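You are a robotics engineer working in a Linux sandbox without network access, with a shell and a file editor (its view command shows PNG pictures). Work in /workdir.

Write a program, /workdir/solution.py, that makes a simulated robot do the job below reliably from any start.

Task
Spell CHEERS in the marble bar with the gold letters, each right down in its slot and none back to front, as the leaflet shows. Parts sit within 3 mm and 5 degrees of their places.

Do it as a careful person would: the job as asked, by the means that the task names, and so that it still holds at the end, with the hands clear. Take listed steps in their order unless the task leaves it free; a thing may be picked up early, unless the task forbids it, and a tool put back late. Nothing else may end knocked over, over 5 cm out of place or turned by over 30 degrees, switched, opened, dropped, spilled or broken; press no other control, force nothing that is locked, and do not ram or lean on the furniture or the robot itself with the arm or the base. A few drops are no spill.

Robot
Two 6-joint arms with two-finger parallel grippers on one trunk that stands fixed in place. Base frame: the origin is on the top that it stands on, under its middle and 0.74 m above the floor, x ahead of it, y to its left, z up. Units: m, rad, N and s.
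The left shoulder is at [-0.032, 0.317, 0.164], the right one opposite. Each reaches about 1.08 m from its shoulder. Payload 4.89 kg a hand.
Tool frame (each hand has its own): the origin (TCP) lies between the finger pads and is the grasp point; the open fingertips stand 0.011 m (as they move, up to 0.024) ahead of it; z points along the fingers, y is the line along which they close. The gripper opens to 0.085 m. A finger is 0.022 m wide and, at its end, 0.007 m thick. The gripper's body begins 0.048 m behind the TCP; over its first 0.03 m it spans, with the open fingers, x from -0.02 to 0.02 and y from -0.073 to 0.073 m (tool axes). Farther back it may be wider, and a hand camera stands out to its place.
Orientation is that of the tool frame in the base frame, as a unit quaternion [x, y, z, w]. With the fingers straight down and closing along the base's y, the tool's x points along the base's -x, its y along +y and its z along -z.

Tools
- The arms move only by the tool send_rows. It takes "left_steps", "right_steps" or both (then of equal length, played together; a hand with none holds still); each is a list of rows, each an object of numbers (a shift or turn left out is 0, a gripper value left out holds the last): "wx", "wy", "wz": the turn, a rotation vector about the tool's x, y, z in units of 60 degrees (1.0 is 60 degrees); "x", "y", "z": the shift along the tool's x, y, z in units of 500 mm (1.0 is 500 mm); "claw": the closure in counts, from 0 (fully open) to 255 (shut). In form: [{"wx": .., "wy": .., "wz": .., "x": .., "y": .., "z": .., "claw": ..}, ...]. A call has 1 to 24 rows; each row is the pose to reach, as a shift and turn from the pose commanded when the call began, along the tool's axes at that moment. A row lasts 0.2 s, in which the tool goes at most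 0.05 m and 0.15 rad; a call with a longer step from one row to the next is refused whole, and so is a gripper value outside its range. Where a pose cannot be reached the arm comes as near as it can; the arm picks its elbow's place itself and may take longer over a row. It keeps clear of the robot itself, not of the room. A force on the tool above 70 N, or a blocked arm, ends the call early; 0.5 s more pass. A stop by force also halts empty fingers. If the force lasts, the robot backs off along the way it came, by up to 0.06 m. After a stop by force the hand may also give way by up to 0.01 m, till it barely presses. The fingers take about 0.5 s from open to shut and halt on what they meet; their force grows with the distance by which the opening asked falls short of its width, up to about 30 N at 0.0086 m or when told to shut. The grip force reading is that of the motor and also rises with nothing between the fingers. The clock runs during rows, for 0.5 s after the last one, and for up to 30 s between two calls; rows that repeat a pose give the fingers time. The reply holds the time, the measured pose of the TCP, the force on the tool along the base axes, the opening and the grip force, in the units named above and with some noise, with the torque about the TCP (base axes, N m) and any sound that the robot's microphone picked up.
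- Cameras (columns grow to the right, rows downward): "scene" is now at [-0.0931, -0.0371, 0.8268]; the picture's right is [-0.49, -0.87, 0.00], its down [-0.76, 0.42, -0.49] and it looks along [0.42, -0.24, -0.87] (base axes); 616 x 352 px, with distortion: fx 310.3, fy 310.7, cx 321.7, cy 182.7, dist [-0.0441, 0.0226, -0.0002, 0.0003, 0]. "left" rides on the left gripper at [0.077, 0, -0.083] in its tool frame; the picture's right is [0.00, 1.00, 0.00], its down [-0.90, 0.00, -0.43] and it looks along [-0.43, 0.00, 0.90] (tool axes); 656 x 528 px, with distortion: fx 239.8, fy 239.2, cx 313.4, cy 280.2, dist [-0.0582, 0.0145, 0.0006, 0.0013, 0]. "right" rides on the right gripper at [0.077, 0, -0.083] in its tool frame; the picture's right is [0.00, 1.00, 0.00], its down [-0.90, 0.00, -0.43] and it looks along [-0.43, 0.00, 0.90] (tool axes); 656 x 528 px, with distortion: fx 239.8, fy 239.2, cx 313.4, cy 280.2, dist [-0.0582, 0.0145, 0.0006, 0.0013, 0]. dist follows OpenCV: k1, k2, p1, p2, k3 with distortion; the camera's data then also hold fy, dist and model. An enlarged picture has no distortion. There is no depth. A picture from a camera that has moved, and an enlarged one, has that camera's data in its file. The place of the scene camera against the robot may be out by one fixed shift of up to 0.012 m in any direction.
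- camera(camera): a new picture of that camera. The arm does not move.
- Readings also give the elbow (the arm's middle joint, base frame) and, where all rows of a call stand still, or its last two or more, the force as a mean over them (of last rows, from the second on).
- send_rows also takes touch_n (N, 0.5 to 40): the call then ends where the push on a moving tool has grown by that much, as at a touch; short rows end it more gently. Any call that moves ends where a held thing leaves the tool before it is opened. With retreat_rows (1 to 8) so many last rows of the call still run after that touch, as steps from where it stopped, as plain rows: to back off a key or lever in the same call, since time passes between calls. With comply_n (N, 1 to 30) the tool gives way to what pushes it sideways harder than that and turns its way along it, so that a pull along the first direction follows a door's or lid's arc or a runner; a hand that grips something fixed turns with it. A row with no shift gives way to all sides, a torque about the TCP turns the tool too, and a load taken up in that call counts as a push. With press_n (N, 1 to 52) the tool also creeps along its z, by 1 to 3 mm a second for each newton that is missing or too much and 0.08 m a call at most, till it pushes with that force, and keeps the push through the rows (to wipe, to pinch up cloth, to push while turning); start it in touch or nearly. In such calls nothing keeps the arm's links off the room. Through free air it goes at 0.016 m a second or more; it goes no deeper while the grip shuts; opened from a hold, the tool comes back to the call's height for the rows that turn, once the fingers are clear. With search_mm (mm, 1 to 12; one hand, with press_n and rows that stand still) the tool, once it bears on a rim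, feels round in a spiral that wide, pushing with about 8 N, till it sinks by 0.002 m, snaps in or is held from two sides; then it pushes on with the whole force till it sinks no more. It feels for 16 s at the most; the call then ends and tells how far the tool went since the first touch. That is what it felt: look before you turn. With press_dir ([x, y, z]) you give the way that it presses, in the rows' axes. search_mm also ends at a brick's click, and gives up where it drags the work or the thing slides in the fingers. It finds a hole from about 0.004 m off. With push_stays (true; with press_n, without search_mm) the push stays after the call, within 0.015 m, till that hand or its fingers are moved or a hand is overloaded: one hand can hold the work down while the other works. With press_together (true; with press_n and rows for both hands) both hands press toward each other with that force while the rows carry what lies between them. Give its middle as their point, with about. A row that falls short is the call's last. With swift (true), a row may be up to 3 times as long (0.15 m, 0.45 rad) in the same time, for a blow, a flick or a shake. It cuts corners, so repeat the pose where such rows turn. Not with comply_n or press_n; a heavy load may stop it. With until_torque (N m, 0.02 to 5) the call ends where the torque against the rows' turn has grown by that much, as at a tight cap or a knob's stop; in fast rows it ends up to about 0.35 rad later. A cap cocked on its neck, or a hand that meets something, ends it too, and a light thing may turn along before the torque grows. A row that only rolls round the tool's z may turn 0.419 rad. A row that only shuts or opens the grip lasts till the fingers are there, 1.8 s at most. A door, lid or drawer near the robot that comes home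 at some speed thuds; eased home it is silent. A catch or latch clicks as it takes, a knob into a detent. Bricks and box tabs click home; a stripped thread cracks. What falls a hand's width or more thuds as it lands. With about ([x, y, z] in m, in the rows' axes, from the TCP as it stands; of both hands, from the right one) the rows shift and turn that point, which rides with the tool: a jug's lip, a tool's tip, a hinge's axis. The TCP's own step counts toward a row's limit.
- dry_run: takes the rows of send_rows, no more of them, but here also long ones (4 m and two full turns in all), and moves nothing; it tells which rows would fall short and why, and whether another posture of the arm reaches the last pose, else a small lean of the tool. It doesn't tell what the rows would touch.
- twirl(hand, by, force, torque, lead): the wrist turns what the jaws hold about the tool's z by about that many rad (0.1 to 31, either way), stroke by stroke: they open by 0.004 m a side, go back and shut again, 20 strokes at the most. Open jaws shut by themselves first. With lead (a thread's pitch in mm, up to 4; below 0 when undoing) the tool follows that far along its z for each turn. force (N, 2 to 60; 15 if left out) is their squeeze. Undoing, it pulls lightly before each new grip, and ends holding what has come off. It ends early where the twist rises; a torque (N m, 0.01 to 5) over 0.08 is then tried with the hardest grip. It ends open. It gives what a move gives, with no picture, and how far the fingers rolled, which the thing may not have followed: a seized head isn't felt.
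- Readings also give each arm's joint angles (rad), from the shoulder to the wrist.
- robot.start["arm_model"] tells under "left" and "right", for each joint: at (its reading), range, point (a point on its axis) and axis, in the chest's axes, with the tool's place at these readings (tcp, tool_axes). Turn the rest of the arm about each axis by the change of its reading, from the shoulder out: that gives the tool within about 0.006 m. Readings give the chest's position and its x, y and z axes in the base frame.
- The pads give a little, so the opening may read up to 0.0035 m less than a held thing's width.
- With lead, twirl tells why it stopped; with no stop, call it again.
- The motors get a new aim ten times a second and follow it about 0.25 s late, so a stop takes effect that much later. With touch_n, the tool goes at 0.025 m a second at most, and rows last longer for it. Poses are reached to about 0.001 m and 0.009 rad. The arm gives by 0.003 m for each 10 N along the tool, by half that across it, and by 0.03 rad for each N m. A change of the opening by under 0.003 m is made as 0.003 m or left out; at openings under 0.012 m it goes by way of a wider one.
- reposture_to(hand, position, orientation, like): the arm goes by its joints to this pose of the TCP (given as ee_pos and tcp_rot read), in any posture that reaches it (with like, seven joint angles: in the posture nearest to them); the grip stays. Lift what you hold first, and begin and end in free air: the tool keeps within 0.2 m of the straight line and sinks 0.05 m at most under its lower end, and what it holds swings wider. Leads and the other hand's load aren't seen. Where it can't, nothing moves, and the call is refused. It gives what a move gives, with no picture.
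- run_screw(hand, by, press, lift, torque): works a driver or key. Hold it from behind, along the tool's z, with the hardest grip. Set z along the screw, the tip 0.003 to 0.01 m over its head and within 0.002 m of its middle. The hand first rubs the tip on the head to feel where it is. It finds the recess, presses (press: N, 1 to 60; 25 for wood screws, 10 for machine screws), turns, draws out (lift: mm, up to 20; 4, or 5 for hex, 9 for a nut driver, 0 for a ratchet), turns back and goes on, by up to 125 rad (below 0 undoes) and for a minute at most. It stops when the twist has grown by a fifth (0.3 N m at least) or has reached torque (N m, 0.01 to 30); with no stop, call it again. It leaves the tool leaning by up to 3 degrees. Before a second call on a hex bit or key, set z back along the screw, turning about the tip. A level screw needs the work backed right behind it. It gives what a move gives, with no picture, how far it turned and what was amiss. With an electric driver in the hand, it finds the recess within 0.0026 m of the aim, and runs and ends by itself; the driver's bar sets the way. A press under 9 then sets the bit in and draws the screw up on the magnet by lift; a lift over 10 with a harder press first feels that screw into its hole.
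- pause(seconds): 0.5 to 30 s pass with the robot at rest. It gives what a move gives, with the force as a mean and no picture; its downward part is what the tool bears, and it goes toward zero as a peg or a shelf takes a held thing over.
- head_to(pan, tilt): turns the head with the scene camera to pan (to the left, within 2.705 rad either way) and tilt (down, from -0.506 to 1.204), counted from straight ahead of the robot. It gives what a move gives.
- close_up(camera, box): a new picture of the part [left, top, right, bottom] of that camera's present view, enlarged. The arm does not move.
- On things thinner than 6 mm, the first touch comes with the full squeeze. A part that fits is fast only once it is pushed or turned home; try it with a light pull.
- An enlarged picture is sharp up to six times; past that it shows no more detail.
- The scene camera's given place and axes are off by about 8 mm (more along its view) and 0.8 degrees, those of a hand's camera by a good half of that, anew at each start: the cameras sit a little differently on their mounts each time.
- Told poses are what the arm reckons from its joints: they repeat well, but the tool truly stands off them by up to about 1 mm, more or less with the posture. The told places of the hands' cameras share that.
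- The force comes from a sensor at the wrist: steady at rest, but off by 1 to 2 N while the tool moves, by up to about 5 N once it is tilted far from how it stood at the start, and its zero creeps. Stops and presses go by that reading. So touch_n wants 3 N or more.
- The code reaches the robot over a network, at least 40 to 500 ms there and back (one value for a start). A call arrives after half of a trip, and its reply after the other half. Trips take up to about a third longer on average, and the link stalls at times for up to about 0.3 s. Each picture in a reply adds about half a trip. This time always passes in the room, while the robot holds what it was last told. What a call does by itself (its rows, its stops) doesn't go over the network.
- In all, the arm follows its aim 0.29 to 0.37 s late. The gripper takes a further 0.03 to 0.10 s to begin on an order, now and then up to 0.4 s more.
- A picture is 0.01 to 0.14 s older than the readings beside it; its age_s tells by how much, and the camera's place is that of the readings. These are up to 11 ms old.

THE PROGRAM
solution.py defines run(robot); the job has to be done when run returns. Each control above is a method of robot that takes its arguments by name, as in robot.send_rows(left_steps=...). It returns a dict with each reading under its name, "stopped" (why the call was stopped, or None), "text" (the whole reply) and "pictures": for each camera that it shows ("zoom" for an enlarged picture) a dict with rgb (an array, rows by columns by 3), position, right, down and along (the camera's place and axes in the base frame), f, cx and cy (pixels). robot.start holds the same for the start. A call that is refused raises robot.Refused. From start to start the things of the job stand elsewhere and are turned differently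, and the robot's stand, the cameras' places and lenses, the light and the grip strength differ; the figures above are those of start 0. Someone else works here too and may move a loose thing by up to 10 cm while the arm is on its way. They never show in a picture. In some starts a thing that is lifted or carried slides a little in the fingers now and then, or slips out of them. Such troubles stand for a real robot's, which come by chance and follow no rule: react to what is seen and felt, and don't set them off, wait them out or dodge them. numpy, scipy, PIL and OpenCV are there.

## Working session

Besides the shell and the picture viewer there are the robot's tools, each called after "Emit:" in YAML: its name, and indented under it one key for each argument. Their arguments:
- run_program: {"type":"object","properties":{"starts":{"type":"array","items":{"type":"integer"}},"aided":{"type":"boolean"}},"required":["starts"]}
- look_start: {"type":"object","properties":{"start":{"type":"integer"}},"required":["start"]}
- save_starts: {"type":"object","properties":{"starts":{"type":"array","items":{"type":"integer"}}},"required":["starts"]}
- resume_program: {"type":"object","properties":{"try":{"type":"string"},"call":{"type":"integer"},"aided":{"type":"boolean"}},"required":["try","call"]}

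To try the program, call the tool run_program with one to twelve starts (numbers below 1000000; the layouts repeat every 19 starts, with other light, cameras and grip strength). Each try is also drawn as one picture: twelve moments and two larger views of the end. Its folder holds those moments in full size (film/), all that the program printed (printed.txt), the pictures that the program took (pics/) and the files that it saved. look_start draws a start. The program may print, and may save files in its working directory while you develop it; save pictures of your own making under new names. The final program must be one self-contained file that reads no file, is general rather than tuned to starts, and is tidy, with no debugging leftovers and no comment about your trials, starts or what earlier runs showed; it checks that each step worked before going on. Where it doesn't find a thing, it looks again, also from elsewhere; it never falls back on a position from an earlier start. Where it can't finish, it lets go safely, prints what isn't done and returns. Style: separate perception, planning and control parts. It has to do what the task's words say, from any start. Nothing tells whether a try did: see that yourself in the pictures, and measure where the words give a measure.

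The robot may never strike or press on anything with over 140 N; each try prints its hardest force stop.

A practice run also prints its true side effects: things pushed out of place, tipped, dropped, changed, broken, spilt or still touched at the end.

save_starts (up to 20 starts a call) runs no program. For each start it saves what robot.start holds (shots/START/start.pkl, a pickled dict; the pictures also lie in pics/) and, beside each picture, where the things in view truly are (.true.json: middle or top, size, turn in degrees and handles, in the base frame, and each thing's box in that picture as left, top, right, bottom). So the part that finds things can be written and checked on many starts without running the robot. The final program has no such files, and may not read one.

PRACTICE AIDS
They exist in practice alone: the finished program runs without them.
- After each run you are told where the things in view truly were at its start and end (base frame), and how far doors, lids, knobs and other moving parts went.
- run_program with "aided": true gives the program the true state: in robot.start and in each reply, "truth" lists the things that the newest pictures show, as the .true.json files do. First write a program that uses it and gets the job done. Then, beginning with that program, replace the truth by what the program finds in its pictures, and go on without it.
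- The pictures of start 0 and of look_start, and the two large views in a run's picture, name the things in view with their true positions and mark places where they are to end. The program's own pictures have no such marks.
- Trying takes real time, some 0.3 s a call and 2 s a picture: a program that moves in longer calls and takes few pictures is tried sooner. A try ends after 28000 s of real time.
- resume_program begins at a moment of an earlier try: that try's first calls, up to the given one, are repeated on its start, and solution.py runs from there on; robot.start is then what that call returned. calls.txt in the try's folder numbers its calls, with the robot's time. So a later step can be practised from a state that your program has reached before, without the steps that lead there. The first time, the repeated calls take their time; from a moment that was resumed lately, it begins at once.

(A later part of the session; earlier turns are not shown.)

```bash
cd /workdir; cat parts/40_control.py
```

```text
# ======================================================================
# Control
# ======================================================================

FREE, CARRYING, GENTLE = (0.04, 0.13), (0.025, 0.1), (0.008, 0.04)  # The most that a row shifts and turns.
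PARKING = {"left": 0.0, "right": -2.75}  # The way that an idle arm faces.
SLIDE = 0.025                # The room that is left for a carried letter to slide down in the fingers.
HOVER = TAB_LENGTH + 0.015   # The height over its slot at which a letter is lined up.
BESIDE = ((0, 0.056, 0.045), (0.04, 0.056, 0.045), (0, 0.075, 0.045), (0, 0.04, 0.14))  # Where it waits before that.
ATTEMPTS = 6


class Link:
    """The robot, and its latest readings."""

    def __init__(self, robot):
        self.robot = robot
        self.readings = dict(robot.start)

    def call(self, name, **arguments):
        try:
            reply = getattr(self.robot, name)(**arguments)
        except self.robot.Refused as refusal:
            raise Trouble(f"the robot refused {name}: {refusal}") from refusal
        self.readings.update(reply)
        return reply


def claw_row(opening):
    return {"claw": round(np.interp(opening, (0, 0.018, 0.0356, 0.0525, WIDEST), (255, 200, 150, 100, 0)))}


class Arm:
    """One arm with its gripper and its camera."""

    def __init__(self, link, side):
        start = link.robot.start
        self.link, self.side = link, side
        chest = pose(np.array(start["chest axes"]).T, start["chest position"])
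        self.chain = Chain(start["arm_model"][side], chest, PARKING[side])
        self.partner = None
        self.camera = Camera(start["pictures"][side])
        self.shut = False
        self.letter = None  # What it holds,
        self.hold = None    # and that letter's pose in the tool's frame.

    def reading(self, name):
        return np.array(self.link.readings[f"{self.side}_{name}"], float)

    @property
    def tool(self):
        return pose(Rotation.from_quat(self.reading("tcp_rot")).as_matrix(), self.reading("ee_pos"))

    @property
    def joints(self):
        return self.reading("joint angles")[self.chain.used]

    @property
    def opening(self):
        return float(self.reading("gripper_width"))

    @property
    def posture(self):
        return Posture(self.chain, self.joints, self.tool, self.opening)

    def load(self, slide=SLIDE):
        """Points on the held letter in the tool's frame, as it is and as it may slide."""
        if self.letter is None:
            return None
        skin = apply(self.hold, self.letter.shape.skin)
        return np.vstack([skin, skin[::2] + (0, 0, slide)])

    def follow_letter(self):
        """Keep the held letter's pose up to date, and notice if it is gone."""
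        letter = self.letter
        if letter is None:
            return
        letter.pose = self.tool @ self.hold
        if self.opening < THICKNESS / 2:
            self.letter = None
            letter.pose = pose(None, letter.middle * (1, 1, 0)) @ pose(rot_x(np.pi / 2))
            raise Trouble(f"the letter {letter.shape.name} slipped out of the fingers")

    def _rows(self, poses):
        tool, vector, rows = self.tool, np.zeros(3), []
        for place in poses:
            short = rotation_between(tool, place)
            long = short * (1 - 2 * np.pi / max(np.linalg.norm(short), 1e-9))
            vector = min(short, long, key=lambda way: np.linalg.norm(way - vector))
            row = np.r_[apply(inverse(tool), place[:3, 3]) / 0.5, vector / (np.pi / 3)]
            rows.append(dict(zip(("x", "y", "z", "wx", "wy", "wz"), map(float, row))))
        return rows

    def _send(self, rows, **options):
        """Send rows; returns why they were stopped, if they were."""
        stopped = self.link.call("send_rows", **{f"{self.side}_steps": rows}, **options)["stopped"]
        self.follow_letter()
        self.partner.follow_letter()
        return stopped

    def _play(self, waypoints, pace, **options):
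        steps = steps_along(self.tool, waypoints, *pace) + waypoints[-1:]
        for first in range(0, len(steps), 24):
            stopped = self._send(self._rows(steps[first:first + 24]), **options)
            if stopped:
                return stopped
        return None

    def move(self, waypoints, pace=None):
        stopped = self._play(waypoints, pace or (FREE if self.letter is None else CARRYING))
        if stopped or gap(self.tool, waypoints[-1])[0] > 0.01:
            raise Trouble(f"the {self.side} arm did not get there: {stopped or 'out of reach'}")

    def settle(self, goal):
        """Go to a near pose, and take out what the arm misses it by."""
        for _ in range(3):
            distance, angle = gap(self.tool, goal)
            if distance < 0.0003 and angle < 0.004:
                return
            self.move([goal], (0.015, 0.06))

    def feel(self, goal, force):
        """Go slowly towards a pose; returns whether the hand met something on the way."""
        return self._play([goal], (0.005, 0.04), touch_n=force) is not None

    def press_down(self, force):
        """Push down, and give way to the sides."""
        down = [float(part) for part in -self.tool[2, :3]]
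        self._send([{"x": 0.0}] * 8, press_n=force, press_dir=down, comply_n=2)

    def open_to(self, opening):
        """Open the fingers; a grip is eased first, so that they do not spring apart."""
        ease = [claw_row(self.opening - 0.001)] * 2 if self.shut else []
        self.letter, self.shut = None, False
        self._send(ease + [claw_row(opening)] * 2)

    def pinch(self, width):
        """Shut the fingers, and check that something of this width is between them."""
        self.shut = True
        self._send([claw_row(0)] * 3)
        if abs(self.opening - width) > 0.004:
            raise Trouble(f"the fingers shut to {self.opening:.3f} m instead of {width:.3f} m")

    def withdraw(self):
        self.move([self.tool @ shift(z=-APPROACH)], (0.015, 0.06))

    def travel(self, room, goal, detours=(), onward=()):
        """Go to a pose by a clear way that the robot allows, as it does the onward poses; returns whether it went."""
        ways = routes(room, self.tool, self.joints, goal, self.opening, self.load(), detours)
        for waypoints in itertools.islice(ways, 6):
            rows = self._rows([*waypoints, *onward])
            verdict = self.link.call("dry_run", **{f"{self.side}_steps": rows})["text"]
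            if "fall short" not in verdict:
                self.move(waypoints)
                return True
            if "no clear posture" in verdict:
                break
        return False

    def _view(self, picture):
        view = View(picture, self.camera)
        view.discount(np.vstack([self.posture.limbs[:25], self.partner.posture.limbs[:-2],
                                 self.chain.column(), self.partner.chain.column()]), LIMB_RADIUS + 0.015)
        hands = np.vstack([self.posture.hand, self.partner.posture.hand])
        view.discount(hands[np.linalg.norm(hands - view.pose[:3, 3], axis=1) > 0.065], 0.007)
        return view

    def look(self):
        return self._view(self.link.call("camera", camera=self.side)["pictures"][self.side])

    def look_closely(self, wide, points):
        """An enlarged picture of the part of a view that shows these points."""
        pixels = np.clip(wide.project(points), 0, wide.size)
        low, high = pixels.min(axis=0), pixels.max(axis=0)
        half = np.clip(((high - low) / wide.size).max() * 0.55, 1 / 12, 1 / 2) * wide.size
        middle = np.clip((low + high) / 2, half, wide.size - half)
        box = [int(value) for value in np.r_[middle - half, middle + half]]
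        view = self._view(self.link.call("close_up", camera=self.side, box=box)["pictures"]["zoom"])
        view.correction = wide.correction
        return view


def letter_bounds(place, margin):
    half = np.array([FOOT_HALF, THICKNESS / 2]) + margin
    return apply(place, box_points((*-half, -TAB_LENGTH - margin), (*half, LETTER_HEIGHT + margin), 1.0))


class Job:
    """The steps of spelling the word."""

    def __init__(self, robot):
        link = Link(robot)
        self.arms = [Arm(link, side) for side in ("left", "right")]
        self.arms[0].partner, self.arms[1].partner = self.arms[::-1]
        self.scene = Scene([arm.chain for arm in self.arms])

    # ------------------------------------------------------------ the arms

    def room(self, arm):
        return self.scene.room(arm.chain, arm.partner.posture, without=arm.letter)

    def park(self, arm):
        """Fold the arm out of the way: at its parking place, or else as near to it as it can turn."""
        chain = arm.chain
        for azimuth in np.linspace(PARKING[arm.side], arm.joints[0] * chain.axes[0, 2], 6):
            goal = chain.forward(chain.facing(azimuth))[0]
            if gap(arm.tool, goal)[0] < 0.02 or arm.travel(self.room(arm), goal):
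                return
        raise Trouble(f"the {arm.side} arm has no clear way to its parking place")

    def use(self, arm):
        """Get an arm ready to work alone."""
        self.park(arm.partner)
        if not arm.camera.calibrated:
            self.calibrate(arm, [])

    def look_from(self, arm, viewpoints, points=None):
        """A view from the first of these poses that the arm can go to and that shows the points, or None."""
        room = self.room(arm)
        for goal in viewpoints:
            if (room.allows([goal], arm.opening, 0.012, arm.load())
                    and (points is None or room.in_sight(goal, points)) and arm.travel(room, goal)):
                return arm.look()
        return None

    def put_down(self, arm):
        """Lower the held letter to the table, between the bar and the rack, and let it go there."""
        scene = self.scene
        along, across, _ = apply(inverse(scene.row), arm.letter.middle)
        above = shift(z=0.02 - apply(arm.tool, arm.load())[:, 2].min()) @ arm.tool
        for x in sorted(np.linspace(-0.5, 0.1, 7) * scene.row_length, key=lambda x: abs(x - along)):
            if arm.travel(self.room(arm), shift(*scene.row[:3, :3] @ (x - along, -0.065 - across, 0)) @ above):
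                break
        arm.feel(shift(z=-0.005 - apply(arm.tool, arm.load(0))[:, 2].min()) @ arm.tool, 4)
        arm.open_to(arm.opening + 0.012)
        arm.withdraw()

    def back_off(self):
        """After a mishap, let go of everything safely and draw the hands back."""
        for arm in sorted(self.arms, key=lambda arm: arm.letter is not None):
            with reported():
                if arm.letter is not None:
                    self.put_down(arm)
            with reported():
                if arm.shut and arm.letter is None:
                    arm.open_to(max(arm.opening + 0.005, 0.02))
                if self.room(arm).clearance(arm.tool, arm.joints, arm.opening) < 0.01:
                    arm.withdraw()

    # ---------------------------------------------------------- the survey

    def survey(self):
        """Find the bar and the row of letters from above, and calibrate the first camera."""
        scene, arm = self.scene, self.arms[0]
        for hand in self.arms:
            hand.move([at_height(hand.tool, max(hand.tool[2, 3], HEADROOM + 0.05))])
        self.park(arm.partner)
        views, row = [], None
        for x, y in ((0.33, -0.25), (0.17, -0.25), (0.25, 0.05), (0.25, -0.38), (0.45, 0.0), (0.45, -0.3)):
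            views += filter(None, [self.look_from(arm, [viewpoint(np.array([x, y, 0]), HEADROOM + 0.13, 0)])])
            scene.bar, row = (find_bar(views, scene.free), find_row(views)) if views else (None, None)
            if scene.bar is not None and row is not None:
                break
        else:
            raise Trouble("the bar or the letters could not be found")
        scene.row, scene.row_length = row
        views = self.calibrate(arm, views)
        scene.row, scene.row_length = find_row(views) or row

    def calibrate(self, arm, views):
        """Look at the slots from several sides to learn how the camera sits on the hand."""
        scene = self.scene
        for attempt in range(3):
            if attempt or not views:
                views = [self.locate_bar(arm)]
            targets = [slot_pose(scene.bar, index)[:3, 3] for index in sorted(scene.free, key=lambda k: abs(k - 2.4))]
            for yaw, lean in ((1.4, 0.0), (0.0, 0.45), (-1.4, 0.0)):
                views += filter(None, [self.look_from(arm, (viewpoint(target, distance, yaw, lean)
                                                            for distance in (0.24, 0.3) for target in targets))])
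            scene.bar, _ = fit_bar(views, scene.bar, scene.free, calibrate=True)
            if len(views) > 2 and all(max(fit_bar([view], scene.bar, scene.free)[1].values()) > 0.7 for view in views):
                arm.camera.calibrated = True
                return views
            arm.camera.mount_error = np.eye(4)
        raise Trouble(f"the {arm.side} camera could not be calibrated")

    def read_rack(self):
        """Look at the faces of the letters in the rack, and tell which is which."""
        scene = self.scene
        views = []
        for arm, shares in zip(self.arms, ((-0.33, 0, 0.33), (0.36, 0.15, -0.2))):
            self.use(arm)
            for share in shares:
                part = scene.row @ shift(x=share * scene.row_length)
                points = apply(part, box_points((-0.1, 0, 0), (0.1, 0, LETTER_HEIGHT), 0.1))
                wide = self.look_from(arm, face_viewpoints(part, (0.27, 0.36)), points)
                if wide is not None:
                    views += [wide, arm.look_closely(wide, points)]
            places = letter_places(views, scene.row, scene.row_length) if views else []
            read = [recognise(views, place, STANDING) for place in places]
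            names = [letter.shape.name for letter, share, lead in read if share > 0.6 and lead > 0.04]
            if all(names.count(name) >= WORD.count(name) for name in WORD):
                scene.letters = [letter for letter, _, _ in read]
                return
        raise Trouble("not all of the word's letters were seen in the rack")

    # ------------------------------------------------------------- the bar

    def track_bar(self, view, needed):
        """Refit the bar in a view; returns whether the needed slot is still where it was, or nearly."""
        bar, seen = fit_bar([view], self.scene.bar, self.scene.free)
        if seen[needed] < 0.5:
            return False
        self.scene.move_bar(bar)
        return True

    def locate_bar(self, arm):
        """Find the bar afresh from above; returns the view that showed it."""
        scene = self.scene
        middle = (slot_pose(scene.bar, scene.free[0]) + slot_pose(scene.bar, scene.free[-1]))[:3, 3] / 2
        for offset in ((0.03, 0, 0), (0.1, 0.1, 0), (0, -0.1, 0), (0.12, -0.1, 0), (0, 0.12, 0)):
            view = self.look_from(arm, (viewpoint(middle + offset, distance, yaw)
                                        for distance in (0.32, 0.4) for yaw in (0, 0.8, -0.8)))
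            bar = view and find_bar([view], scene.free)
            if bar is not None:
                scene.move_bar(bar)
                return view
        raise Trouble("the bar could not be found")

    def fetch_bar(self):
        """Slide the bar to where the hands reach all of its free slots."""
        for _ in range(5):
            if bar_lies_well(self.scene):
                return
            self.locate_bar(self.drag_bar())

    def drag_bar(self):
        """Pinch the wall between a slot and the bar's side, and draw the bar along the table; returns the arm."""
        scene = self.scene
        for arm, (index, grip, poses) in itertools.product(self.arms, bar_drags(scene)):
            path = [place @ grip.pose for place in [poses[0] @ shift(z=APPROACH), *poses]]
            if arm.letter is None and scene.room(arm.chain, with_bar=False).allows(path, grip.opening, 0.003):
                self.use(arm)
                arm.open_to(grip.opening)
                if arm.travel(self.room(arm), path[0], onward=path[1:2]):
                    break
        else:
            raise Trouble("the bar cannot be slid from where it lies")
        if not self.track_bar(arm.look(), index):
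            return arm
        goal = scene.bar @ grip.pose
        arm.settle(shift(z=0.012) @ goal)
        arm.feel(goal, 6)
        if arm.tool[2, 3] < goal[2, 3] + 0.0025:
            arm.pinch(grip.width)
            arm.move([place @ inverse(poses[0]) @ arm.tool for place in poses[1:]], GENTLE)
            scene.move_bar(poses[-1])
            arm.open_to(grip.opening)
        arm.withdraw()
        return arm

    # ------------------------------------------------- picking a letter up

    def find(self, letter):
        """Look for a letter that is no longer where it was: first round its last place, then along the rack."""
        scene = self.scene
        lane = [apply(scene.row, (share * scene.row_length, -0.08, 0)) for share in (0, -0.45, 0.45)]
        for target in np.array([letter.middle, *lane]) * (1, 1, 0):
            arm = min(self.arms, key=lambda arm: abs(np.linalg.norm(arm.chain.base - target) - 0.45))
            self.use(arm)
            points = box_points(target - (0.03, 0.03, 0), target + (0.03, 0.03, 0), 0.06)
            views = list(filter(None, (self.look_from(arm, side, points) for side in viewpoints_round(target))))
            bar = find_bar(views, scene.free)
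            if bar is not None:
                scene.move_bar(bar)
            views = [view.blank_out(scene.others(letter)) for view in views]
            for middle in gold_lumps(views, target)[:3] if len(views) > 1 else []:
                place, evidence = find_loose(views, letter.shape, middle)
                if evidence > 0.5:
                    letter.pose = place
                    return
        raise Trouble(f"the letter {letter.shape.name} could not be found")

    def approach(self, arm, letter, grip):
        """Bring the open hand before a grip on the letter; returns whether there was a way."""
        goal = letter.pose @ grip.pose
        arm.open_to(grip.opening)
        return arm.travel(self.room(arm), goal @ shift(z=-APPROACH), onward=[goal])

    def close_on(self, arm, letter, grip):
        """Look at the letter from before the grip, then go in and pinch it."""
        floor = floor_under(letter.pose)
        views = [arm.look().blank_out(self.scene.others(letter))]
        letter.pose = fit_letter(views, letter.shape, letter.pose, SEEN_EDGE_ON if grip.width == THICKNESS else LYING, floor)
        if overlap(views, letter.shape, letter.pose, floor)[1] < 0.6:
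            raise Trouble(f"the letter {letter.shape.name} is not where it was")
        goal = letter.pose @ grip.pose
        arm.settle(goal @ shift(z=-0.05))
        if not arm.feel(goal, 6):
            arm.settle(goal)
        elif gap(arm.tool, goal)[0] > 0.004:
            raise Trouble(f"the fingers met something beside the letter {letter.shape.name}")
        arm.pinch(grip.width)

    def pick_up(self, letter, index):
        """Get the letter into a hand that holds it by its faces and can reach its slot; returns that arm."""
        slot = slot_pose(self.scene.bar, index)
        for chain, grip, direct in ways_to_take(self.scene, letter, slot):
            arm = self.arms[self.scene.chains.index(chain)]
            self.use(arm)
            if self.approach(arm, letter, grip):
                break
        else:
            raise Trouble(f"no hand can get at the letter {letter.shape.name}")
        self.close_on(arm, letter, grip)
        arm.letter, arm.hold = letter, inverse(arm.tool) @ letter.pose
        arm.move([shift(z=0.024) @ arm.tool], GENTLE)
        arm.move([shift(z=0.028) @ arm.tool])
        return arm if direct else self.hand_over(arm, slot)

    def hand_over(self, giver, slot):
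        """Hold the letter out to the other hand, which takes it by the top; returns that arm."""
        scene, letter, taker = self.scene, giver.letter, giver.partner
        for _ in range(3):
            self.park(taker)
            places = itertools.islice(meetings(scene, giver.chain, letter, giver.hold, slot), 8)
            if not any(giver.travel(self.room(giver), place @ inverse(giver.hold)) for place in places):
                continue
            sides = (self.look_from(taker, side, letter.middle[None]) for side in viewpoints_round(letter.middle))
            self.measure_hold(giver, [*itertools.islice(filter(None, sides), 3), giver.look()])
            room = scene.room(taker.chain, giver.posture, letter)
            for grip in taking_grips(scene, taker.chain, letter, slot):
                if can_pinch(room, letter.pose, grip) and self.approach(taker, letter, grip):
                    self.close_on(taker, letter, grip)
                    giver.open_to(giver.opening + 0.012)
                    taker.letter, taker.hold = letter, inverse(grip.pose)
                    giver.withdraw()
                    self.park(giver)
                    return taker
        raise Trouble("the hands found no way to meet")

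    # ------------------------------------------------- putting a letter in

    def measure_hold(self, arm, views, floor=-1.0):
        letter = arm.letter
        views = [view.blank_out(self.scene.others(letter)) for view in views]
        hold, share = find_in_hand(views, letter.shape, arm.tool, arm.hold, floor)
        if share < 0.6:
            raise Trouble(f"the letter {letter.shape.name} could not be made out in the fingers")
        arm.hold, letter.pose = hold, arm.tool @ hold

    def bring(self, arm, index):
        """Carry the letter to beside its slot, and measure both there; returns the other hand's view of them."""
        scene = self.scene
        for _ in range(3):
            slot = slot_pose(scene.bar, index)
            beside = [slot @ shift(*offset) @ inverse(arm.hold) for offset in BESIDE]
            if not any(arm.travel(self.room(arm), goal, lanes(scene.row, arm.tool, goal)) for goal in beside):
                raise Trouble("there is no clear way to the slot")
            own = arm.look()
            if self.track_bar(own, index):
                break
            self.locate_bar(arm)
            self.fetch_bar()
            self.use(arm)
        else:
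            raise Trouble("the slot could not be seen")
        points = np.vstack([letter_bounds(place, 0)[::2] for place in (arm.letter.pose, slot)])
        watch = self.look_from(arm.partner, face_viewpoints(slot @ pose(rot_z(np.pi)), (0.42, 0.48, 0.36)), points)
        if watch is None:
            raise Trouble("the other hand cannot see the slot")
        self.measure_hold(arm, [arm.look_closely(own, letter_bounds(arm.letter.pose, 0.012)),
                                arm.partner.look_closely(watch, letter_bounds(arm.letter.pose, 0.025))])
        return watch

    def look_at_slot(self, watcher, watch, index):
        slot = slot_pose(self.scene.bar, index)
        return watcher.look_closely(watch, np.vstack([letter_bounds(slot @ shift(z=z), 0.008) for z in (0.008, HOVER)]))

    def line_up(self, arm, watch, index):
        """Hold the letter upright just over its slot; returns whether the other hand's camera finds it so."""
        scene = self.scene
        slot = slot_pose(scene.bar, index)
        aside = apply(inverse(slot), arm.letter.pose[:3, 3])[:2]
        upright, over = (slot @ shift(*offset, HOVER) @ inverse(arm.hold) for offset in (aside, (0, 0)))
        if not self.room(arm).allows(steps_between(upright, over, 0.01, 0.1), arm.opening, 0.0, arm.load(0), arm.joints):
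            raise Trouble(f"there is no room to put the letter {arm.letter.shape.name} in as it is held")
        arm.move([upright])
        if arm.feel(over, 6):
            arm.move([upright @ shift(z=-0.02)], GENTLE)
        view = self.look_at_slot(arm.partner, watch, index)
        bar, seen = fit_bar([view], scene.bar, [index])
        if seen[index] > 0.4:  # Both hands are to take the slot for one and the same point.
            view.correction = watch.correction = shift(*(slot - slot_pose(bar, index))[:3, 3]) @ watch.correction
        self.measure_hold(arm, [view])
        distance, angle = gap(arm.letter.pose, slot @ shift(z=HOVER))
        return distance < 0.006 and angle < 0.06

    def lower(self, arm, watch, index):
        """Lower the lined-up letter into its slot; returns whether it went right down, or else draws it out again."""
        slot = slot_pose(self.scene.bar, index)
        arm.settle(slot @ shift(z=TAB_LENGTH + 0.005) @ inverse(arm.hold))
        arm.feel(slot @ shift(z=-0.004) @ inverse(arm.hold), 5)
        if arm.letter.pose[2, 3] > slot[2, 3] + 0.0015:
            arm.press_down(8)
        self.measure_hold(arm, [self.look_at_slot(arm.partner, watch, index)], slot[2, 3])
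        distance, angle = gap(arm.letter.pose, slot)
        if distance < 0.004 and angle < 0.07:
            return True
        arm.move([shift(z=slot[2, 3] + HOVER - arm.letter.pose[2, 3]) @ arm.tool], GENTLE)
        return False

    def put_in(self, arm, index):
        """Put the held letter into its slot, let go, and check how it sits."""
        letter = arm.letter
        watch = self.bring(arm, index)
        if not any(self.line_up(arm, watch, index) and self.lower(arm, watch, index) for _ in range(ATTEMPTS)):
            raise Trouble(f"the letter {letter.shape.name} would not go into its slot")
        arm.open_to(THICKNESS + 0.016)
        arm.withdraw()
        slot = slot_pose(self.scene.bar, index)
        seen, share, _ = recognise([self.look_at_slot(arm.partner, watch, index)], slot, SEATED)
        distance, angle = gap(seen.pose, slot)
        if seen.shape is not letter.shape or share < 0.7 or distance > 0.0025 or angle > 0.06:
            raise Trouble(f"the letter {letter.shape.name} does not sit well")
        letter.pose = slot
        self.scene.spelt[index] = letter

    # ------------------------------------------------------------ the word

    def set_letter(self, index):
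        """Put the right letter into a slot; after a mishap, look for it and try again."""
        scene = self.scene
        spare = [letter for letter in scene.letters if letter not in scene.spelt.values()]
        letter = min((letter for letter in spare if letter.shape.name == WORD[index]),
                     key=lambda letter: gap(letter.pose, slot_pose(scene.bar, index))[0])
        for attempt in range(ATTEMPTS):
            if attempt:
                self.back_off()
                self.find(letter)
            with reported():
                self.fetch_bar()
                return self.put_in(self.pick_up(letter, index), index)

    def spell(self):
        self.survey()
        self.fetch_bar()
        self.read_rack()
        for arm in self.arms:
            self.use(arm)
        for index in range(len(WORD)):
            with reported():
                self.set_letter(index)
            if index not in self.scene.spelt:
                self.back_off()

    def finish(self):
        """Leave the hands empty and clear, and say what is not done."""
        self.back_off()
        for arm in sorted(self.arms, key=lambda arm: -arm.tool[2, 3]):
            with reported():
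                self.park(arm)
        for index in self.scene.free:
            print(f"Not done: the letter {WORD[index]} is not in slot {index + 1}.")


def run(robot):
    job = Job(robot)
    with reported():
        job.spell()
    job.finish()
```

```bash
cd /workdir; cat dev/wrap.py dev/lib.py dev/sc.py dev/ed.py dev/t12.py dev/t11.py
```

```text
# ---- DEV ONLY ----
import time as _t, traceback as _tb, pickle as _pk
_LOG=open('log.txt','w');_J=[]
np.set_printoptions(precision=4,suppress=True,linewidth=170)
def log(*a): print(*a,file=_LOG,flush=True)
def fmt(T):
    if isinstance(T,np.ndarray) and T.shape==(4,4): return '(%.1f %.1f %.1f | %.1f %.1f %.1f)'%(*T[:3,3]*1000,*Rotation.from_matrix(T[:3,:3]).as_euler('xyz',degrees=True))
    if isinstance(T,Letter): return T.shape.name+fmt(T.pose)
    if isinstance(T,Grip): return 'G%.0f'%(T.width*1000)+fmt(T.pose)
    if isinstance(T,Shape): return T.name
    if isinstance(T,Arm): return T.side
    if isinstance(T,(tuple,list)): return '['+' '.join(map(fmt,T[:8]))+']'
    if isinstance(T,dict): return '{'+' '.join('%s:%s'%(k,fmt(v)) for k,v in T.items())+'}'
    if isinstance(T,(float,np.floating)): return '%.4g'%T
    if isinstance(T,(View,Room,Job,Scene)) or hasattr(T,'__next__'): return type(T).__name__[0]+str(getattr(T,'n',''))
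    return str(T)[:120]
_D=[0];_N=[0]
def _trace(owner,name,after=None,args=True):
    f=owner[name] if isinstance(owner,dict) else getattr(owner,name,None)
    if f is None: return
    def g(*a,**k):
        _D[0]+=1;n=_N[0]
        try: r=f(*a,**k)
        except Exception as e: log('  '*_D[0]+'!!',name,'#%d'%_N[0],repr(e)[:150]);raise
        finally: _D[0]-=1
        log('  '*_D[0]+name,'#%d-%d'%(n,_N[0]),fmt(a) if args else '','->',fmt(r),after(a,r) if after else '');return r
    if isinstance(owner,dict): owner[name]=g
    else: setattr(owner,name,g)
def _truth(near=None):
    T=_J[0].arms[0].link.readings.get('truth') or []
    if near is not None: T=sorted([t for t in T if 'letter' in t['name']],key=lambda t:np.linalg.norm(t['centre']-near))[:1]
    else: T=[t for t in T if 'marble' in t['name']]
    return ' '.join('TRUE %s %s %s'%(t['name'][0],t['centre'],{k:v for k,v in t.items() if k in('yaw','tilt','roll','pitch')}) for t in T)
def _lt(l):
    if l is None: return ''
    c=apply(l.pose,(0,0,.0305));return fmt(l)+' mid %s '%c+_truth(c)
_call=Link.call
def _c(self,name,**k):
    r=_call(self,name,**k);_N[0]+=1
    ex=[l[:150] for l in r['text'].split('\n') if not l.startswith(('left_','right_','chest','clock','head')) and 'allow a turn' not in l and 'every row is in reach' not in l and name not in('camera','close_up') and l.strip()]
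    ex=[l for l in ex if not l.startswith('stops so far')]
    for sd in('left','right'):
        if sd+'_steps' in k and name=='send_rows' and (ex or np.linalg.norm(r[sd+'_wrist_force'])>5): ex.append('F %s T %s w %s at %s'%(r[sd+'_wrist_force'],r[sd+'_ft_torque'],r[sd+'_gripper_width'],r[sd+'_ee_pos']))
    if ex: log('  '*_D[0]+'   @%d'%_N[0],name,{a:b for a,b in k.items() if 'steps' not in a},ex)
    return r
Link.call=_c
_vi=View.__init__
def _v(self,*a): _vi(self,*a);self.n=_N[0]
View.__init__=_v
_ji=Job.__init__
def _j(self,r): _ji(self,r);_J.append(self)
Job.__init__=_j
G=globals()
for _n in ('find_bar','find_row','recognise','gold_lumps','find_loose','find_in_hand'): _trace(G,_n,args=False)
_trace(Job,'calibrate',lambda a,r:fmt(a[1].camera.mount_error)+fmt(a[0].scene.bar)+_truth(),False)
for _n in ('track_bar','locate_bar'): _trace(Job,_n,lambda a,r:fmt(a[0].scene.bar)+_truth())
for _n in ('drag_bar','set_letter','read_rack','survey','back_off','put_down','approach','hand_over','pick_up','put_in'): _trace(Job,_n)
_trace(Job,'find',lambda a,r:_lt(a[1]),False)
_trace(Job,'close_on',lambda a,r:_lt(a[2]),False)
for _n in ('bring','line_up','lower'): _trace(Job,_n,lambda a,r:_lt(a[1].letter)+(fmt(a[2].correction[:3,3]*1000) if len(a)>3 else fmt(a[1].partner.tool)),False)
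for _n in ('feel','press_down'): _trace(Arm,_n,lambda a,r:fmt(a[0].tool)+' F %s'%a[0].reading('wrist_force'))
_mv=Arm.move
def _m(self,w,pace=None):
    if self.letter is not None and len(w)>1: log('  '*_D[0]+'   carry #%d'%_N[0],' '.join('%.0f,%.0f,%.0f'%tuple(p[:3,3]*1000) for p in [self.tool]+w))
    return _mv(self,w,pace)
Arm.move=_m
_print=print
def print(*a,**k):
    _print(*a,**k)
    if 'file' not in k: _print('PRINT #%d'%_N[0],*a,file=_LOG,flush=True)
_run=run
def run(robot):
    t=_t.time()
    try: _run(robot)
    except Exception: log(_tb.format_exc());print('CRASH',_tb.format_exc()[-400:])
    j=_J[0];log('real %.0f cpu %.0f clock %s'%(_t.time()-t,_t.process_time(),j.arms[0].link.readings['clock']))
    _pk.dump({a.side:(a.camera.cast,a.camera.mount_error) for a in j.arms},open('cams.pkl','wb'))
import sys,glob,json,time,pickle
sys.path[:0]=['/workdir/dev','/workdir']
for _f in sorted(glob.glob('/workdir/parts/*.py')): exec(compile(open(_f).read(),_f,'exec'))
from mont import mont
np.set_printoptions(precision=4,suppress=True,linewidth=170)
def pic(f):
    f=f.replace('.png','');p=json.load(open(f+'.json'));p['rgb']=cv2.imread(f+'.png')[:,:,::-1].copy();return p
def view(f,cam=None):
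    p=pic(f);v=View(p,cam or Camera(p));v.rgb=p['rgb'];return v
def overlay(v,items,floor=-1,k=1):
    im=cv2.resize(v.rgb[:,:,::-1],None,fx=k,fy=k,interpolation=cv2.INTER_CUBIC)
    for shape,place in items:
        m,low=silhouette(v,shape,place,floor,k)
        cv2.drawContours(im,cv2.findContours(m,cv2.RETR_LIST,cv2.CHAIN_APPROX_NONE)[0],-1,(255,0,0),1,offset=tuple(int(a) for a in low*k+(k-1)//2))
    return im
def fmt(T):
    return '(%.1f %.1f %.1f | %.1f %.1f %.1f)'%(*T[:3,3]*1000,*Rotation.from_matrix(T[:3,:3]).as_euler('xyz',degrees=True))
class Run:
    def __init__(s,name):
        s.d='/workdir/runs/'+name+'/'
        calls=[int(l.split()[0]) for l in open(s.d+'calls.txt') if l.split()[-1] in('camera','close_up')]
        files=sorted((f for f in glob.glob(s.d+'pics/*.png') if '/000_' not in f),key=lambda f:int(f.split('/')[-1].split('_')[0]))
        s.f=dict(zip(calls,files));s.cams={}
        try:
            for k,(c,m) in pickle.load(open(s.d+'cams.pkl','rb')).items():
                cam=Camera.__new__(Camera);cam.cast=c;cam.mount_error=m;s.cams[k]=cam
        except FileNotFoundError: pass
    def side(s,n):
        while 'zoom' in s.f.get(n,'zoom'): n-=1
        return 'left' if 'left' in s.f[n] else 'right'
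    def view(s,n,side=None): return view(s.f[n],s.cams[side or s.side(n)])
def ev(v):
    e=v.evidence;return np.dstack([np.clip(-e,0,1)*160,np.clip(e,0,1)*255,np.clip(e,0,1)*255]).astype(np.uint8)
def P(x,y,z,a,b,c): return pose(Rotation.from_euler('xyz',(a,b,c),degrees=True).as_matrix(),np.array((x,y,z))/1000)
exec(open('/workdir/dev/lib.py').read())
st=pickle.load(open('/workdir/shots/12/start.pkl','rb'))
class R: start=st
j=Job(R());sc=j.scene;LC,RC=sc.chains
NAME={LC:'left',RC:'right'}
ORDER=[6,7,0,4,2,1]
def setup(y0=-.024,bar=(.1487,-.0868,-89.2),done=0):
    sc.bar=pose(rot_z(np.radians(bar[2])),(*bar[:2],.028));sc.row=pose(rot_z(-np.pi/2),(.29,y0-3.5*.076,.024));sc.row_length=.592
    sc.letters=[Letter(SHAPES[n],pose(rot_z(np.pi/2 if k in(1,4) else -np.pi/2),(.29,y0-.076*k,.024))) for k,n in enumerate('ESRTEOCH')];sc.spelt={}
    for k in range(done): sc.spelt[k]=sc.letters[ORDER[k]];sc.spelt[k].pose=slot_pose(sc.bar,k)
    return sc.letters[ORDER[done]]
def why(room,tool,opening,load=None,joints=None):
    joints=room.chain.solve(tool,joints)
    if joints is None: return 'noIK'
    own,other=Posture(room.chain,joints,tool,opening),room.other
    points=own.hand if load is None else np.vstack([own.hand,apply(tool,load)])
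    return 'base %.3f limbs %.3f self %.3f oh %.3f pts %.3f floor %.3f limbs %.3f hands %.3f'%(base_distance(sc.chains,points)+.005,cdist(own.limbs,other.limbs).min()-.13,cdist(own.hand[::3],np.vstack([own.limbs[:13],other.limbs])).min()-.087,cdist(other.hand[::3],own.limbs).min()-.087,block_distance(room.blocks,points),points[:,2].min(),block_distance(room.blocks,own.limbs)-.06,cdist(points[::3],other.hand[::3]).min()-.01)
def sub(f,old,new):
    p='/workdir/parts/'+{'h':'00_head','s':'10_shapes','v':'20_perception','p':'30_planning','c':'40_control'}[f]+'.py';s=open(p).read()
    assert s.count(old)==1,(s.count(old),old[:80]);open(p,'w').write(s.replace(old,new))
def between(f,a,b,new):
    p='/workdir/parts/'+{'h':'00_head','s':'10_shapes','v':'20_perception','p':'30_planning','c':'40_control'}[f]+'.py';s=open(p).read()
    assert s.count(a)==1,(s.count(a),a);i=s.index(a);j=s.index(b,i+1) if b else len(s);open(p,'w').write(s[:i]+new+s[j:])
exec(open('/workdir/dev/sc.py').read())
for s in range(19):
    T=json.load(open('shots/%d/pics/000_left.true.json'%s));T=T if isinstance(T,list) else T.get('things')
    T2=json.load(open('shots/%d/pics/000_scene.true.json'%s));T+=T2 if isinstance(T2,list) else T2.get('things')
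    b=[t for t in T if 'marble' in t['name']]
    if not b: continue
    b=b[0];setup(-.074 if s in(4,12) else -.024,(*b['centre'][:2],b['yaw']));out=''
    for it in range(4):
        if bar_lies_well(sc): break
        for ch,(ix,g,ps) in itertools.product(sc.chains,bar_drags(sc)):
            if sc.room(ch,with_bar=False).allows([p@g.pose for p in [ps[0]@shift(z=APPROACH),*ps]],g.opening,.003): break
        sc.move_bar(ps[-1]);out+=' %s%d %s'%(NAME[ch][0],ix,fmt(sc.bar))
    print(s,b['centre'],b['yaw'],out)
exec(open('/workdir/dev/sc.py').read())
B=(.135,-.08,-86.5)
for ix,p in ((0,P(223.9,46.1,28.8,178.1,-86.5,95.7)),(2,P(223.3,-29.0,22.5,0.2,-52.8,-88.6)),(4,P(219.6,-131.8,28.4,-170.8,-88.5,82.3)),(5,P(227.3,-289.7,28.3,-177.1,83.9,97.7)),(2,P(238.8,-8.4,20.5,-91.1,-29.5,-18.3)),(2,P(224,-51,18,0,0,-89)),(5,P(227.4,-280.8,17.8,0,0,-87.4))):
    L=setup(-.024,B,ix);L.pose=p;slot=slot_pose(sc.bar,ix);t=time.time()
    w=next(ways_to_take(sc,L,slot),None)
    print(ix,fmt(p),w and (NAME[w[0]],fmt(w[1].pose),w[1].width,w[2],'tool',fmt(p@w[1].pose)),'%.1fs'%(time.time()-t))
    if w and not w[2]:
        m=next(meetings(sc,w[0],L,inverse(w[1].pose),slot));print('    meet',fmt(m),fmt(m@w[1].pose))
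```

```bash
cd /workdir; sed -n 1,30p runs/018_start16/log.txt | cut -c1-260; echo ......; sed -n 150,200p runs/018_start16/log.txt | cut -c1-260
```

```text
  find_bar #8-8  -> (189.9 -307.8 28.0 | 0.0 0.0 -88.6) 
  find_row #8-8  -> None 
  find_bar #11-11  -> (189.9 -307.7 28.0 | 0.0 0.0 -88.6) 
  find_row #11-11  -> [(294.1 -285.0 24.0 | 0.0 0.0 -89.9) 0.59] 
  calibrate #11-20  -> [V8 V11 V14 V17 V20] (-4.5 -4.0 -1.4 | 0.1 -0.1 0.0)(184.7 -312.5 28.0 | 0.0 0.0 -88.7)TRUE m [0.185, -0.313, 0.014] {'yaw': -89.0, 'tilt': 0}
  find_row #20-20  -> [(289.4 -288.0 24.0 | 0.0 0.0 -90.1) 0.592] 
survey #0-20 [J] -> None 
  track_bar #25-25 [J V25 0] -> True (185.0 -312.4 28.0 | 0.0 0.0 -88.8)TRUE m [0.185, -0.313, 0.014] {'yaw': -89.0, 'tilt': 0}
  feel #28-29 [left (160.3 -147.8 43.8 | 180.0 0.0 -88.8) 6] -> False (160.6 -148.3 43.4 | 180.0 -0.2 -88.4) F [0.1 0.  0.2]
     @31 send_rows {} ['F [0.8, -7.2, -0.3] T [0.26, 0.01, 0.01] w 0.0276 at [0.1344, -0.0434, 0.043]']
     @32 send_rows {} ['F [-0.3, -6.4, -1.6] T [0.31, -0.05, -0.13] w 0.0276 at [0.1043, 0.0701, 0.0441]']
     @34 send_rows {} ['stopped in row 3 (left hand): the force on the tool passed its limit at 70 N (the readings are from after the stop); the commanded pose is now the mea', 'F [0.1, -0.3, -0.4] T [0.05, -0.01, 0.0] w 0.0356 at [0.1041, 0.0742, 0.0443]']
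drag_bar #20-35 [J] -> left 
  find_bar #38-38  -> (149.0 -86.9 28.0 | 0.0 0.0 -81.7) 
locate_bar #35-38 [J left] -> V38 (149.0 -86.9 28.0 | 0.0 0.0 -81.7)TRUE m [0.15, -0.087, 0.014] {'yaw': -82.0, 'tilt': 0}
  track_bar #42-42 [J V42 5] -> True (149.0 -86.7 28.0 | 0.0 0.0 -81.7)TRUE m [0.15, -0.087, 0.014] {'yaw': -82.0, 'tilt': 0}
  feel #45-46 [left (151.7 -253.1 43.8 | 180.0 0.0 98.3) 6] -> False (151.2 -253.4 43.4 | -180.0 0.3 98.3) F [ 0.  -0.1  0.1]
drag_bar #38-50 [J] -> left 
  find_bar #53-53  -> (122.6 -86.2 28.0 | 0.0 0.0 -89.4) 
locate_bar #50-53 [J left] -> V53 (122.6 -86.2 28.0 | 0.0 0.0 -89.4)TRUE m [0.123, -0.086, 0.014] {'yaw': -89.0, 'tilt': 0}
  recognise #65-65  -> [E(290.1 -23.5 23.9 | 0.1 -0.1 -90.0) 0.9997 0.1142] 
  recognise #65-65  -> [S(290.4 -99.6 23.7 | -0.1 -0.1 90.1) 1 0.1416] 
  recognise #65-65  -> [R(290.7 -175.7 23.9 | 0.3 -0.1 -90.0) 0.9978 0.1228] 
  recognise #65-65  -> [T(290.5 -251.6 24.2 | 0.4 0.0 -89.6) 0.9994 0.4199] 
  recognise #65-65  -> [E(290.9 -327.8 23.9 | -0.3 -0.0 90.5) 0.9981 0.1275] 
  recognise #65-65  -> [O(290.7 -404.3 23.9 | -0.0 -0.5 -91.5) 0.9951 0.1111] 
  recognise #65-65  -> [C(291.0 -480.7 23.8 | 0.1 -0.4 -90.1) 0.9979 0.2002] 
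  recognise #65-65  -> [H(290.9 -556.4 24.0 | -0.0 -0.0 -90.2) 0.9899 0.1331] 
read_rack #53-65 [J] -> None 
    find_bar #71-71  -> (123.0 -89.2 28.0 | 0.0 0.0 -89.9) 
......
    recognise #331-331  -> [R(125.0 -185.8 27.9 | 0.0 -0.2 -90.0) 0.9932 0.1704] 
  put_in #311-331 [J right 4] -> None 
set_letter #294-331 [J 4] -> None 
    approach #334-338 [J right S(290.4 -99.6 23.7 | -0.1 -0.1 90.1) G14(0.0 0.0 56.0 | 180.0 -22.9 -0.0)] -> True 
      feel #342-343 [right (290.2 -100.7 79.6 | 179.8 -22.6 89.7) 6] -> False (289.8 -101.9 80.2 | 179.7 -22.9 89.6) F [ 0.3 -0.1  0.1]
    close_on #338-347  -> None S(290.4 -101.1 23.6 | -0.2 0.3 89.6) mid [ 0.2903 -0.1009  0.0541] TRUE s [0.29, -0.1, 0.054] {'yaw': 90.0, 'tilt': 0}
  pick_up #331-349 [J S(290.2 -101.5 75.2 | -0.2 0.3 89.6) 5] -> right 
         carry #350 290,-101,131 220,-101,131 220,-120,131 220,-138,131 220,-157,131 220,-176,131 220,-195,131 220,-214,131 220,-233,131 220,-252,131 181,-252,129
      track_bar #353-353 [J V353 5] -> True (125.2 -86.9 28.0 | 0.0 0.0 -89.8)TRUE m [0.123, -0.086, 0.014] {'yaw': -89.0, 'tilt': 0}
      find_in_hand #359-359  -> [(-20.6 0.3 49.7 | 179.7 -22.5 -0.4) 0.9939] 
    bring #349-359  -> V357 S(180.8 -252.9 75.5 | -0.3 -0.8 -89.3) mid [ 0.181  -0.2525  0.106 ] TRUE s [0.181, -0.253, 0.104] {'yaw': -90.0, 'tilt': 0}(282.4 -251.6 308.7 | 180.0 48.7 0.0)
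      feel #360-361 [right (125.5 -251.9 114.8 | -179.6 -22.5 -90.4) 6] -> False (125.7 -252.5 115.1 | -179.8 -22.3 -90.2) F [-1.8  0.2  1.1]
      find_in_hand #362-362  -> [(-21.0 -0.0 52.4 | -179.9 -22.8 -0.4) 0.9969] 
    line_up #359-362  -> True S(125.9 -252.9 58.7 | 0.2 0.4 -89.7) mid [ 0.1258 -0.2532  0.0892] TRUE s [0.126, -0.253, 0.089] {'yaw': -90.0, 'tilt': 1}[ 3.8426 -0.3211  0.    ]
           @365 send_rows {'touch_n': 5} ["stopped in row 4 (right hand): the force on the tool changed by as much as was asked; the commanded pose now lies on the row's line, as far along as t", 'F [-1.9, -0.4, 1.1] T [0.14, -0.27, 0.09] w 0.014 at [0.1251, -
      feel #364-365 [right (125.6 -251.0 80.4 | -180.0 -22.8 -90.2) 5] -> True (125.1 -250.7 100.3 | -179.8 -22.8 -90.3) F [-1.9 -0.4  1.1]
           @366 send_rows {'press_n': 8, 'press_dir': [-0.387930767532622, 0.003610061422987504, 0.9216814455429129], 'comply_n': 2} ['F [-4.0, -1.7, 8.3] T [0.07, -0.23, 0.17] w 0.014 at [0.1253, -0.2506, 0.0993]']
      press_down #365-366 [right 8] -> None (125.3 -250.6 99.3 | 179.7 -22.9 -89.9) F [-4.  -1.7  8.3]
      find_in_hand #367-367  -> [(-21.2 -0.1 52.2 | -179.9 -22.7 -0.4) 0.9968] 
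    lower #362-368  -> False S(125.3 -251.4 58.9 | -0.2 -0.2 -89.8) mid [ 0.1254 -0.2513  0.0894] TRUE s [0.125, -0.25, 0.084] {'yaw': -90.0, 'tilt': 0}[ 3.8426 -0.3211  0.    ]
      feel #369-370 [right (125.5 -251.3 117.4 | -179.9 -22.7 -90.2) 6] -> False (125.4 -251.4 116.9 | 179.9 -22.8 -90.1) F [-1.7  0.5  1.1]
      find_in_hand #371-371  -> [(-24.5 -0.6 59.7 | -179.2 -22.3 -0.4) 0.997] 
    line_up #368-371  -> False S(125.9 -252.0 52.4 | 0.5 -0.6 -89.8) mid [ 0.1256 -0.2517  0.0829] TRUE s [0.125, -0.251, 0.086] {'yaw': -90.0, 'tilt': 0}[ 7.3108 -0.7017  0.    ]
      feel #372-373 [right (125.7 -252.0 125.5 | 179.4 -22.3 -90.0) 6] -> False (125.7 -251.7 126.3 | 179.4 -21.8 -89.9) F [-1.7 -0.2  0.6]
      find_in_hand #374-374  -> [(-25.0 -1.2 62.7 | -178.7 -22.1 -0.4) 0.9994] 
    line_up #371-374  -> True S(126.2 -251.7 58.8 | 0.6 0.4 -89.8) mid [ 0.1259 -0.2519  0.0893] TRUE s [0.125, -0.251, 0.095] {'yaw': -90.0, 'tilt': 1}[11.5572 -0.9997  0.    ]
           @378 send_rows {'touch_n': 5} ['F [-1.9, -3.4, 3.3] T [-0.17, -0.32, 0.17] w 0.014 at [0.1263, -0.2513, 0.0922]']
      feel #377-378 [right (125.8 -251.5 91.5 | 178.8 -22.1 -89.7) 5] -> False (126.3 -251.3 92.2 | 178.6 -22.8 -89.4) F [-1.9 -3.4  3.3]
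      find_in_hand #379-379  -> [(-25.5 -1.3 63.4 | -178.7 -22.1 -0.3) 0.9989] 
    lower #374-380  -> False S(125.4 -251.9 59.7 | -0.2 -0.3 -89.7) mid [ 0.1255 -0.2517  0.0902] TRUE s [0.125, -0.25, 0.097] {'yaw': -90.0, 'tilt': 1}[11.5572 -0.9997  0.    ]
      feel #381-382 [right (125.8 -251.7 129.4 | 178.7 -22.1 -89.7) 6] -> False (125.9 -252.4 129.7 | 179.1 -21.7 -90.2) F [-1.5  0.6  1.5]
      find_in_hand #383-383  -> [(-24.9 -1.5 62.3 | -178.6 -22.0 -0.4) 0.9986] 
    line_up #380-383  -> True S(126.4 -252.3 62.6 | 0.4 0.3 -90.3) mid [ 0.1262 -0.2524  0.0931] TRUE s [0.125, -0.251, 0.098] {'yaw': -91.0, 'tilt': 1}[11.5572 -0.9997  0.    ]
      feel #386-387 [right (125.6 -251.7 91.1 | 178.6 -22.0 -89.7) 5] -> False (125.7 -252.0 90.7 | 179.0 -22.3 -90.1) F [-2.  -0.3  1.7]
      find_in_hand #388-388  -> [(-25.4 -1.6 63.3 | -178.6 -22.0 -0.3) 0.9996] 
    lower #383-389  -> False S(126.2 -251.7 61.4 | 0.3 -0.2 -90.2) mid [ 0.1261 -0.2516  0.0919] TRUE s [0.125, -0.251, 0.098] {'yaw': -90.0, 'tilt': 1}[11.5572 -0.9997  0.    ]
      feel #390-391 [right (125.6 -251.7 129.2 | 178.6 -22.0 -89.6) 6] -> False (126.1 -252.4 128.3 | 178.9 -21.7 -89.5) F [-2.2  0.4  0.8]
      find_in_hand #392-392  -> [(-24.9 -1.8 62.0 | -178.6 -22.1 -0.2) 0.9994] 
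    line_up #389-392  -> True S(126.7 -252.2 61.5 | 0.3 0.4 -89.7) mid [ 0.1265 -0.2524  0.092 ] TRUE s [0.125, -0.251, 0.097] {'yaw': -90.0, 'tilt': 1}[11.5572 -0.9997  0.    ]
      feel #395-396 [right (125.4 -251.7 90.8 | 178.6 -22.1 -89.5) 5] -> False (126.1 -252.0 90.7 | 178.6 -22.1 -89.4) F [-0.9 -0.2  1.8]
      find_in_hand #397-397  -> [(-25.1 -1.8 63.0 | -178.6 -22.1 -0.2) 0.9997] 
    lower #392-398  -> False S(126.2 -251.9 61.0 | -0.0 0.1 -89.7) mid [ 0.1262 -0.252   0.0915] TRUE s [0.125, -0.251, 0.098] {'yaw': -90.0, 'tilt': 1}[11.5572 -0.9997  0.    ]
      feel #399-400 [right (125.4 -251.5 128.9 | 178.6 -22.1 -89.5) 6] -> False (125.9 -251.6 128.9 | 178.6 -22.0 -89.4) F [-1.5  0.1  1.1]
      find_in_hand #401-401  -> [(-24.9 -2.0 62.0 | -178.6 -22.1 -0.1) 0.9997] 
    line_up #398-401  -> True S(126.4 -251.7 62.0 | 0.0 0.1 -89.8) mid [ 0.1264 -0.2518  0.0925] TRUE s [0.125, -0.251, 0.098] {'yaw': -90.0, 'tilt': 1}[11.5572 -0.9997  0.    ]
           @405 send_rows {'touch_n': 5} ["stopped in row 5 (right hand): the force on the tool changed by as much as was asked; the commanded pose now lies on the row's line, as far along as t", 'F [-2.3, 0.2, 0.5] T [0.01, -0.32, 0.12] w 0.014 at [0.1257, -0
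      feel #404-405 [right (125.2 -251.6 90.9 | 178.5 -22.1 -89.4) 5] -> True (125.7 -251.9 105.3 | 178.6 -22.0 -89.4) F [-2.3  0.2  0.5]
      press_down #405-406 [right 8] -> None (125.9 -252.2 98.6 | 178.6 -22.0 -89.4) F [-1.3  0.6  2.1]
      find_in_hand #407-407  -> [(-25.3 -2.1 62.9 | -178.6 -22.1 -0.1) 0.9981] 
    lower #401-407  -> True S(126.4 -252.4 30.7 | 0.0 0.1 -89.8) mid [ 0.1264 -0.2524  0.0612] TRUE s [0.125, -0.251, 0.067] {'yaw': -90.0, 'tilt': 1}[11.5572 -0.9997  0.    ]
    recognise #410-410  -> [S(126.6 -252.6 21.7 | 1.4 -0.4 -89.9) 0.9984 0.1885] 
```

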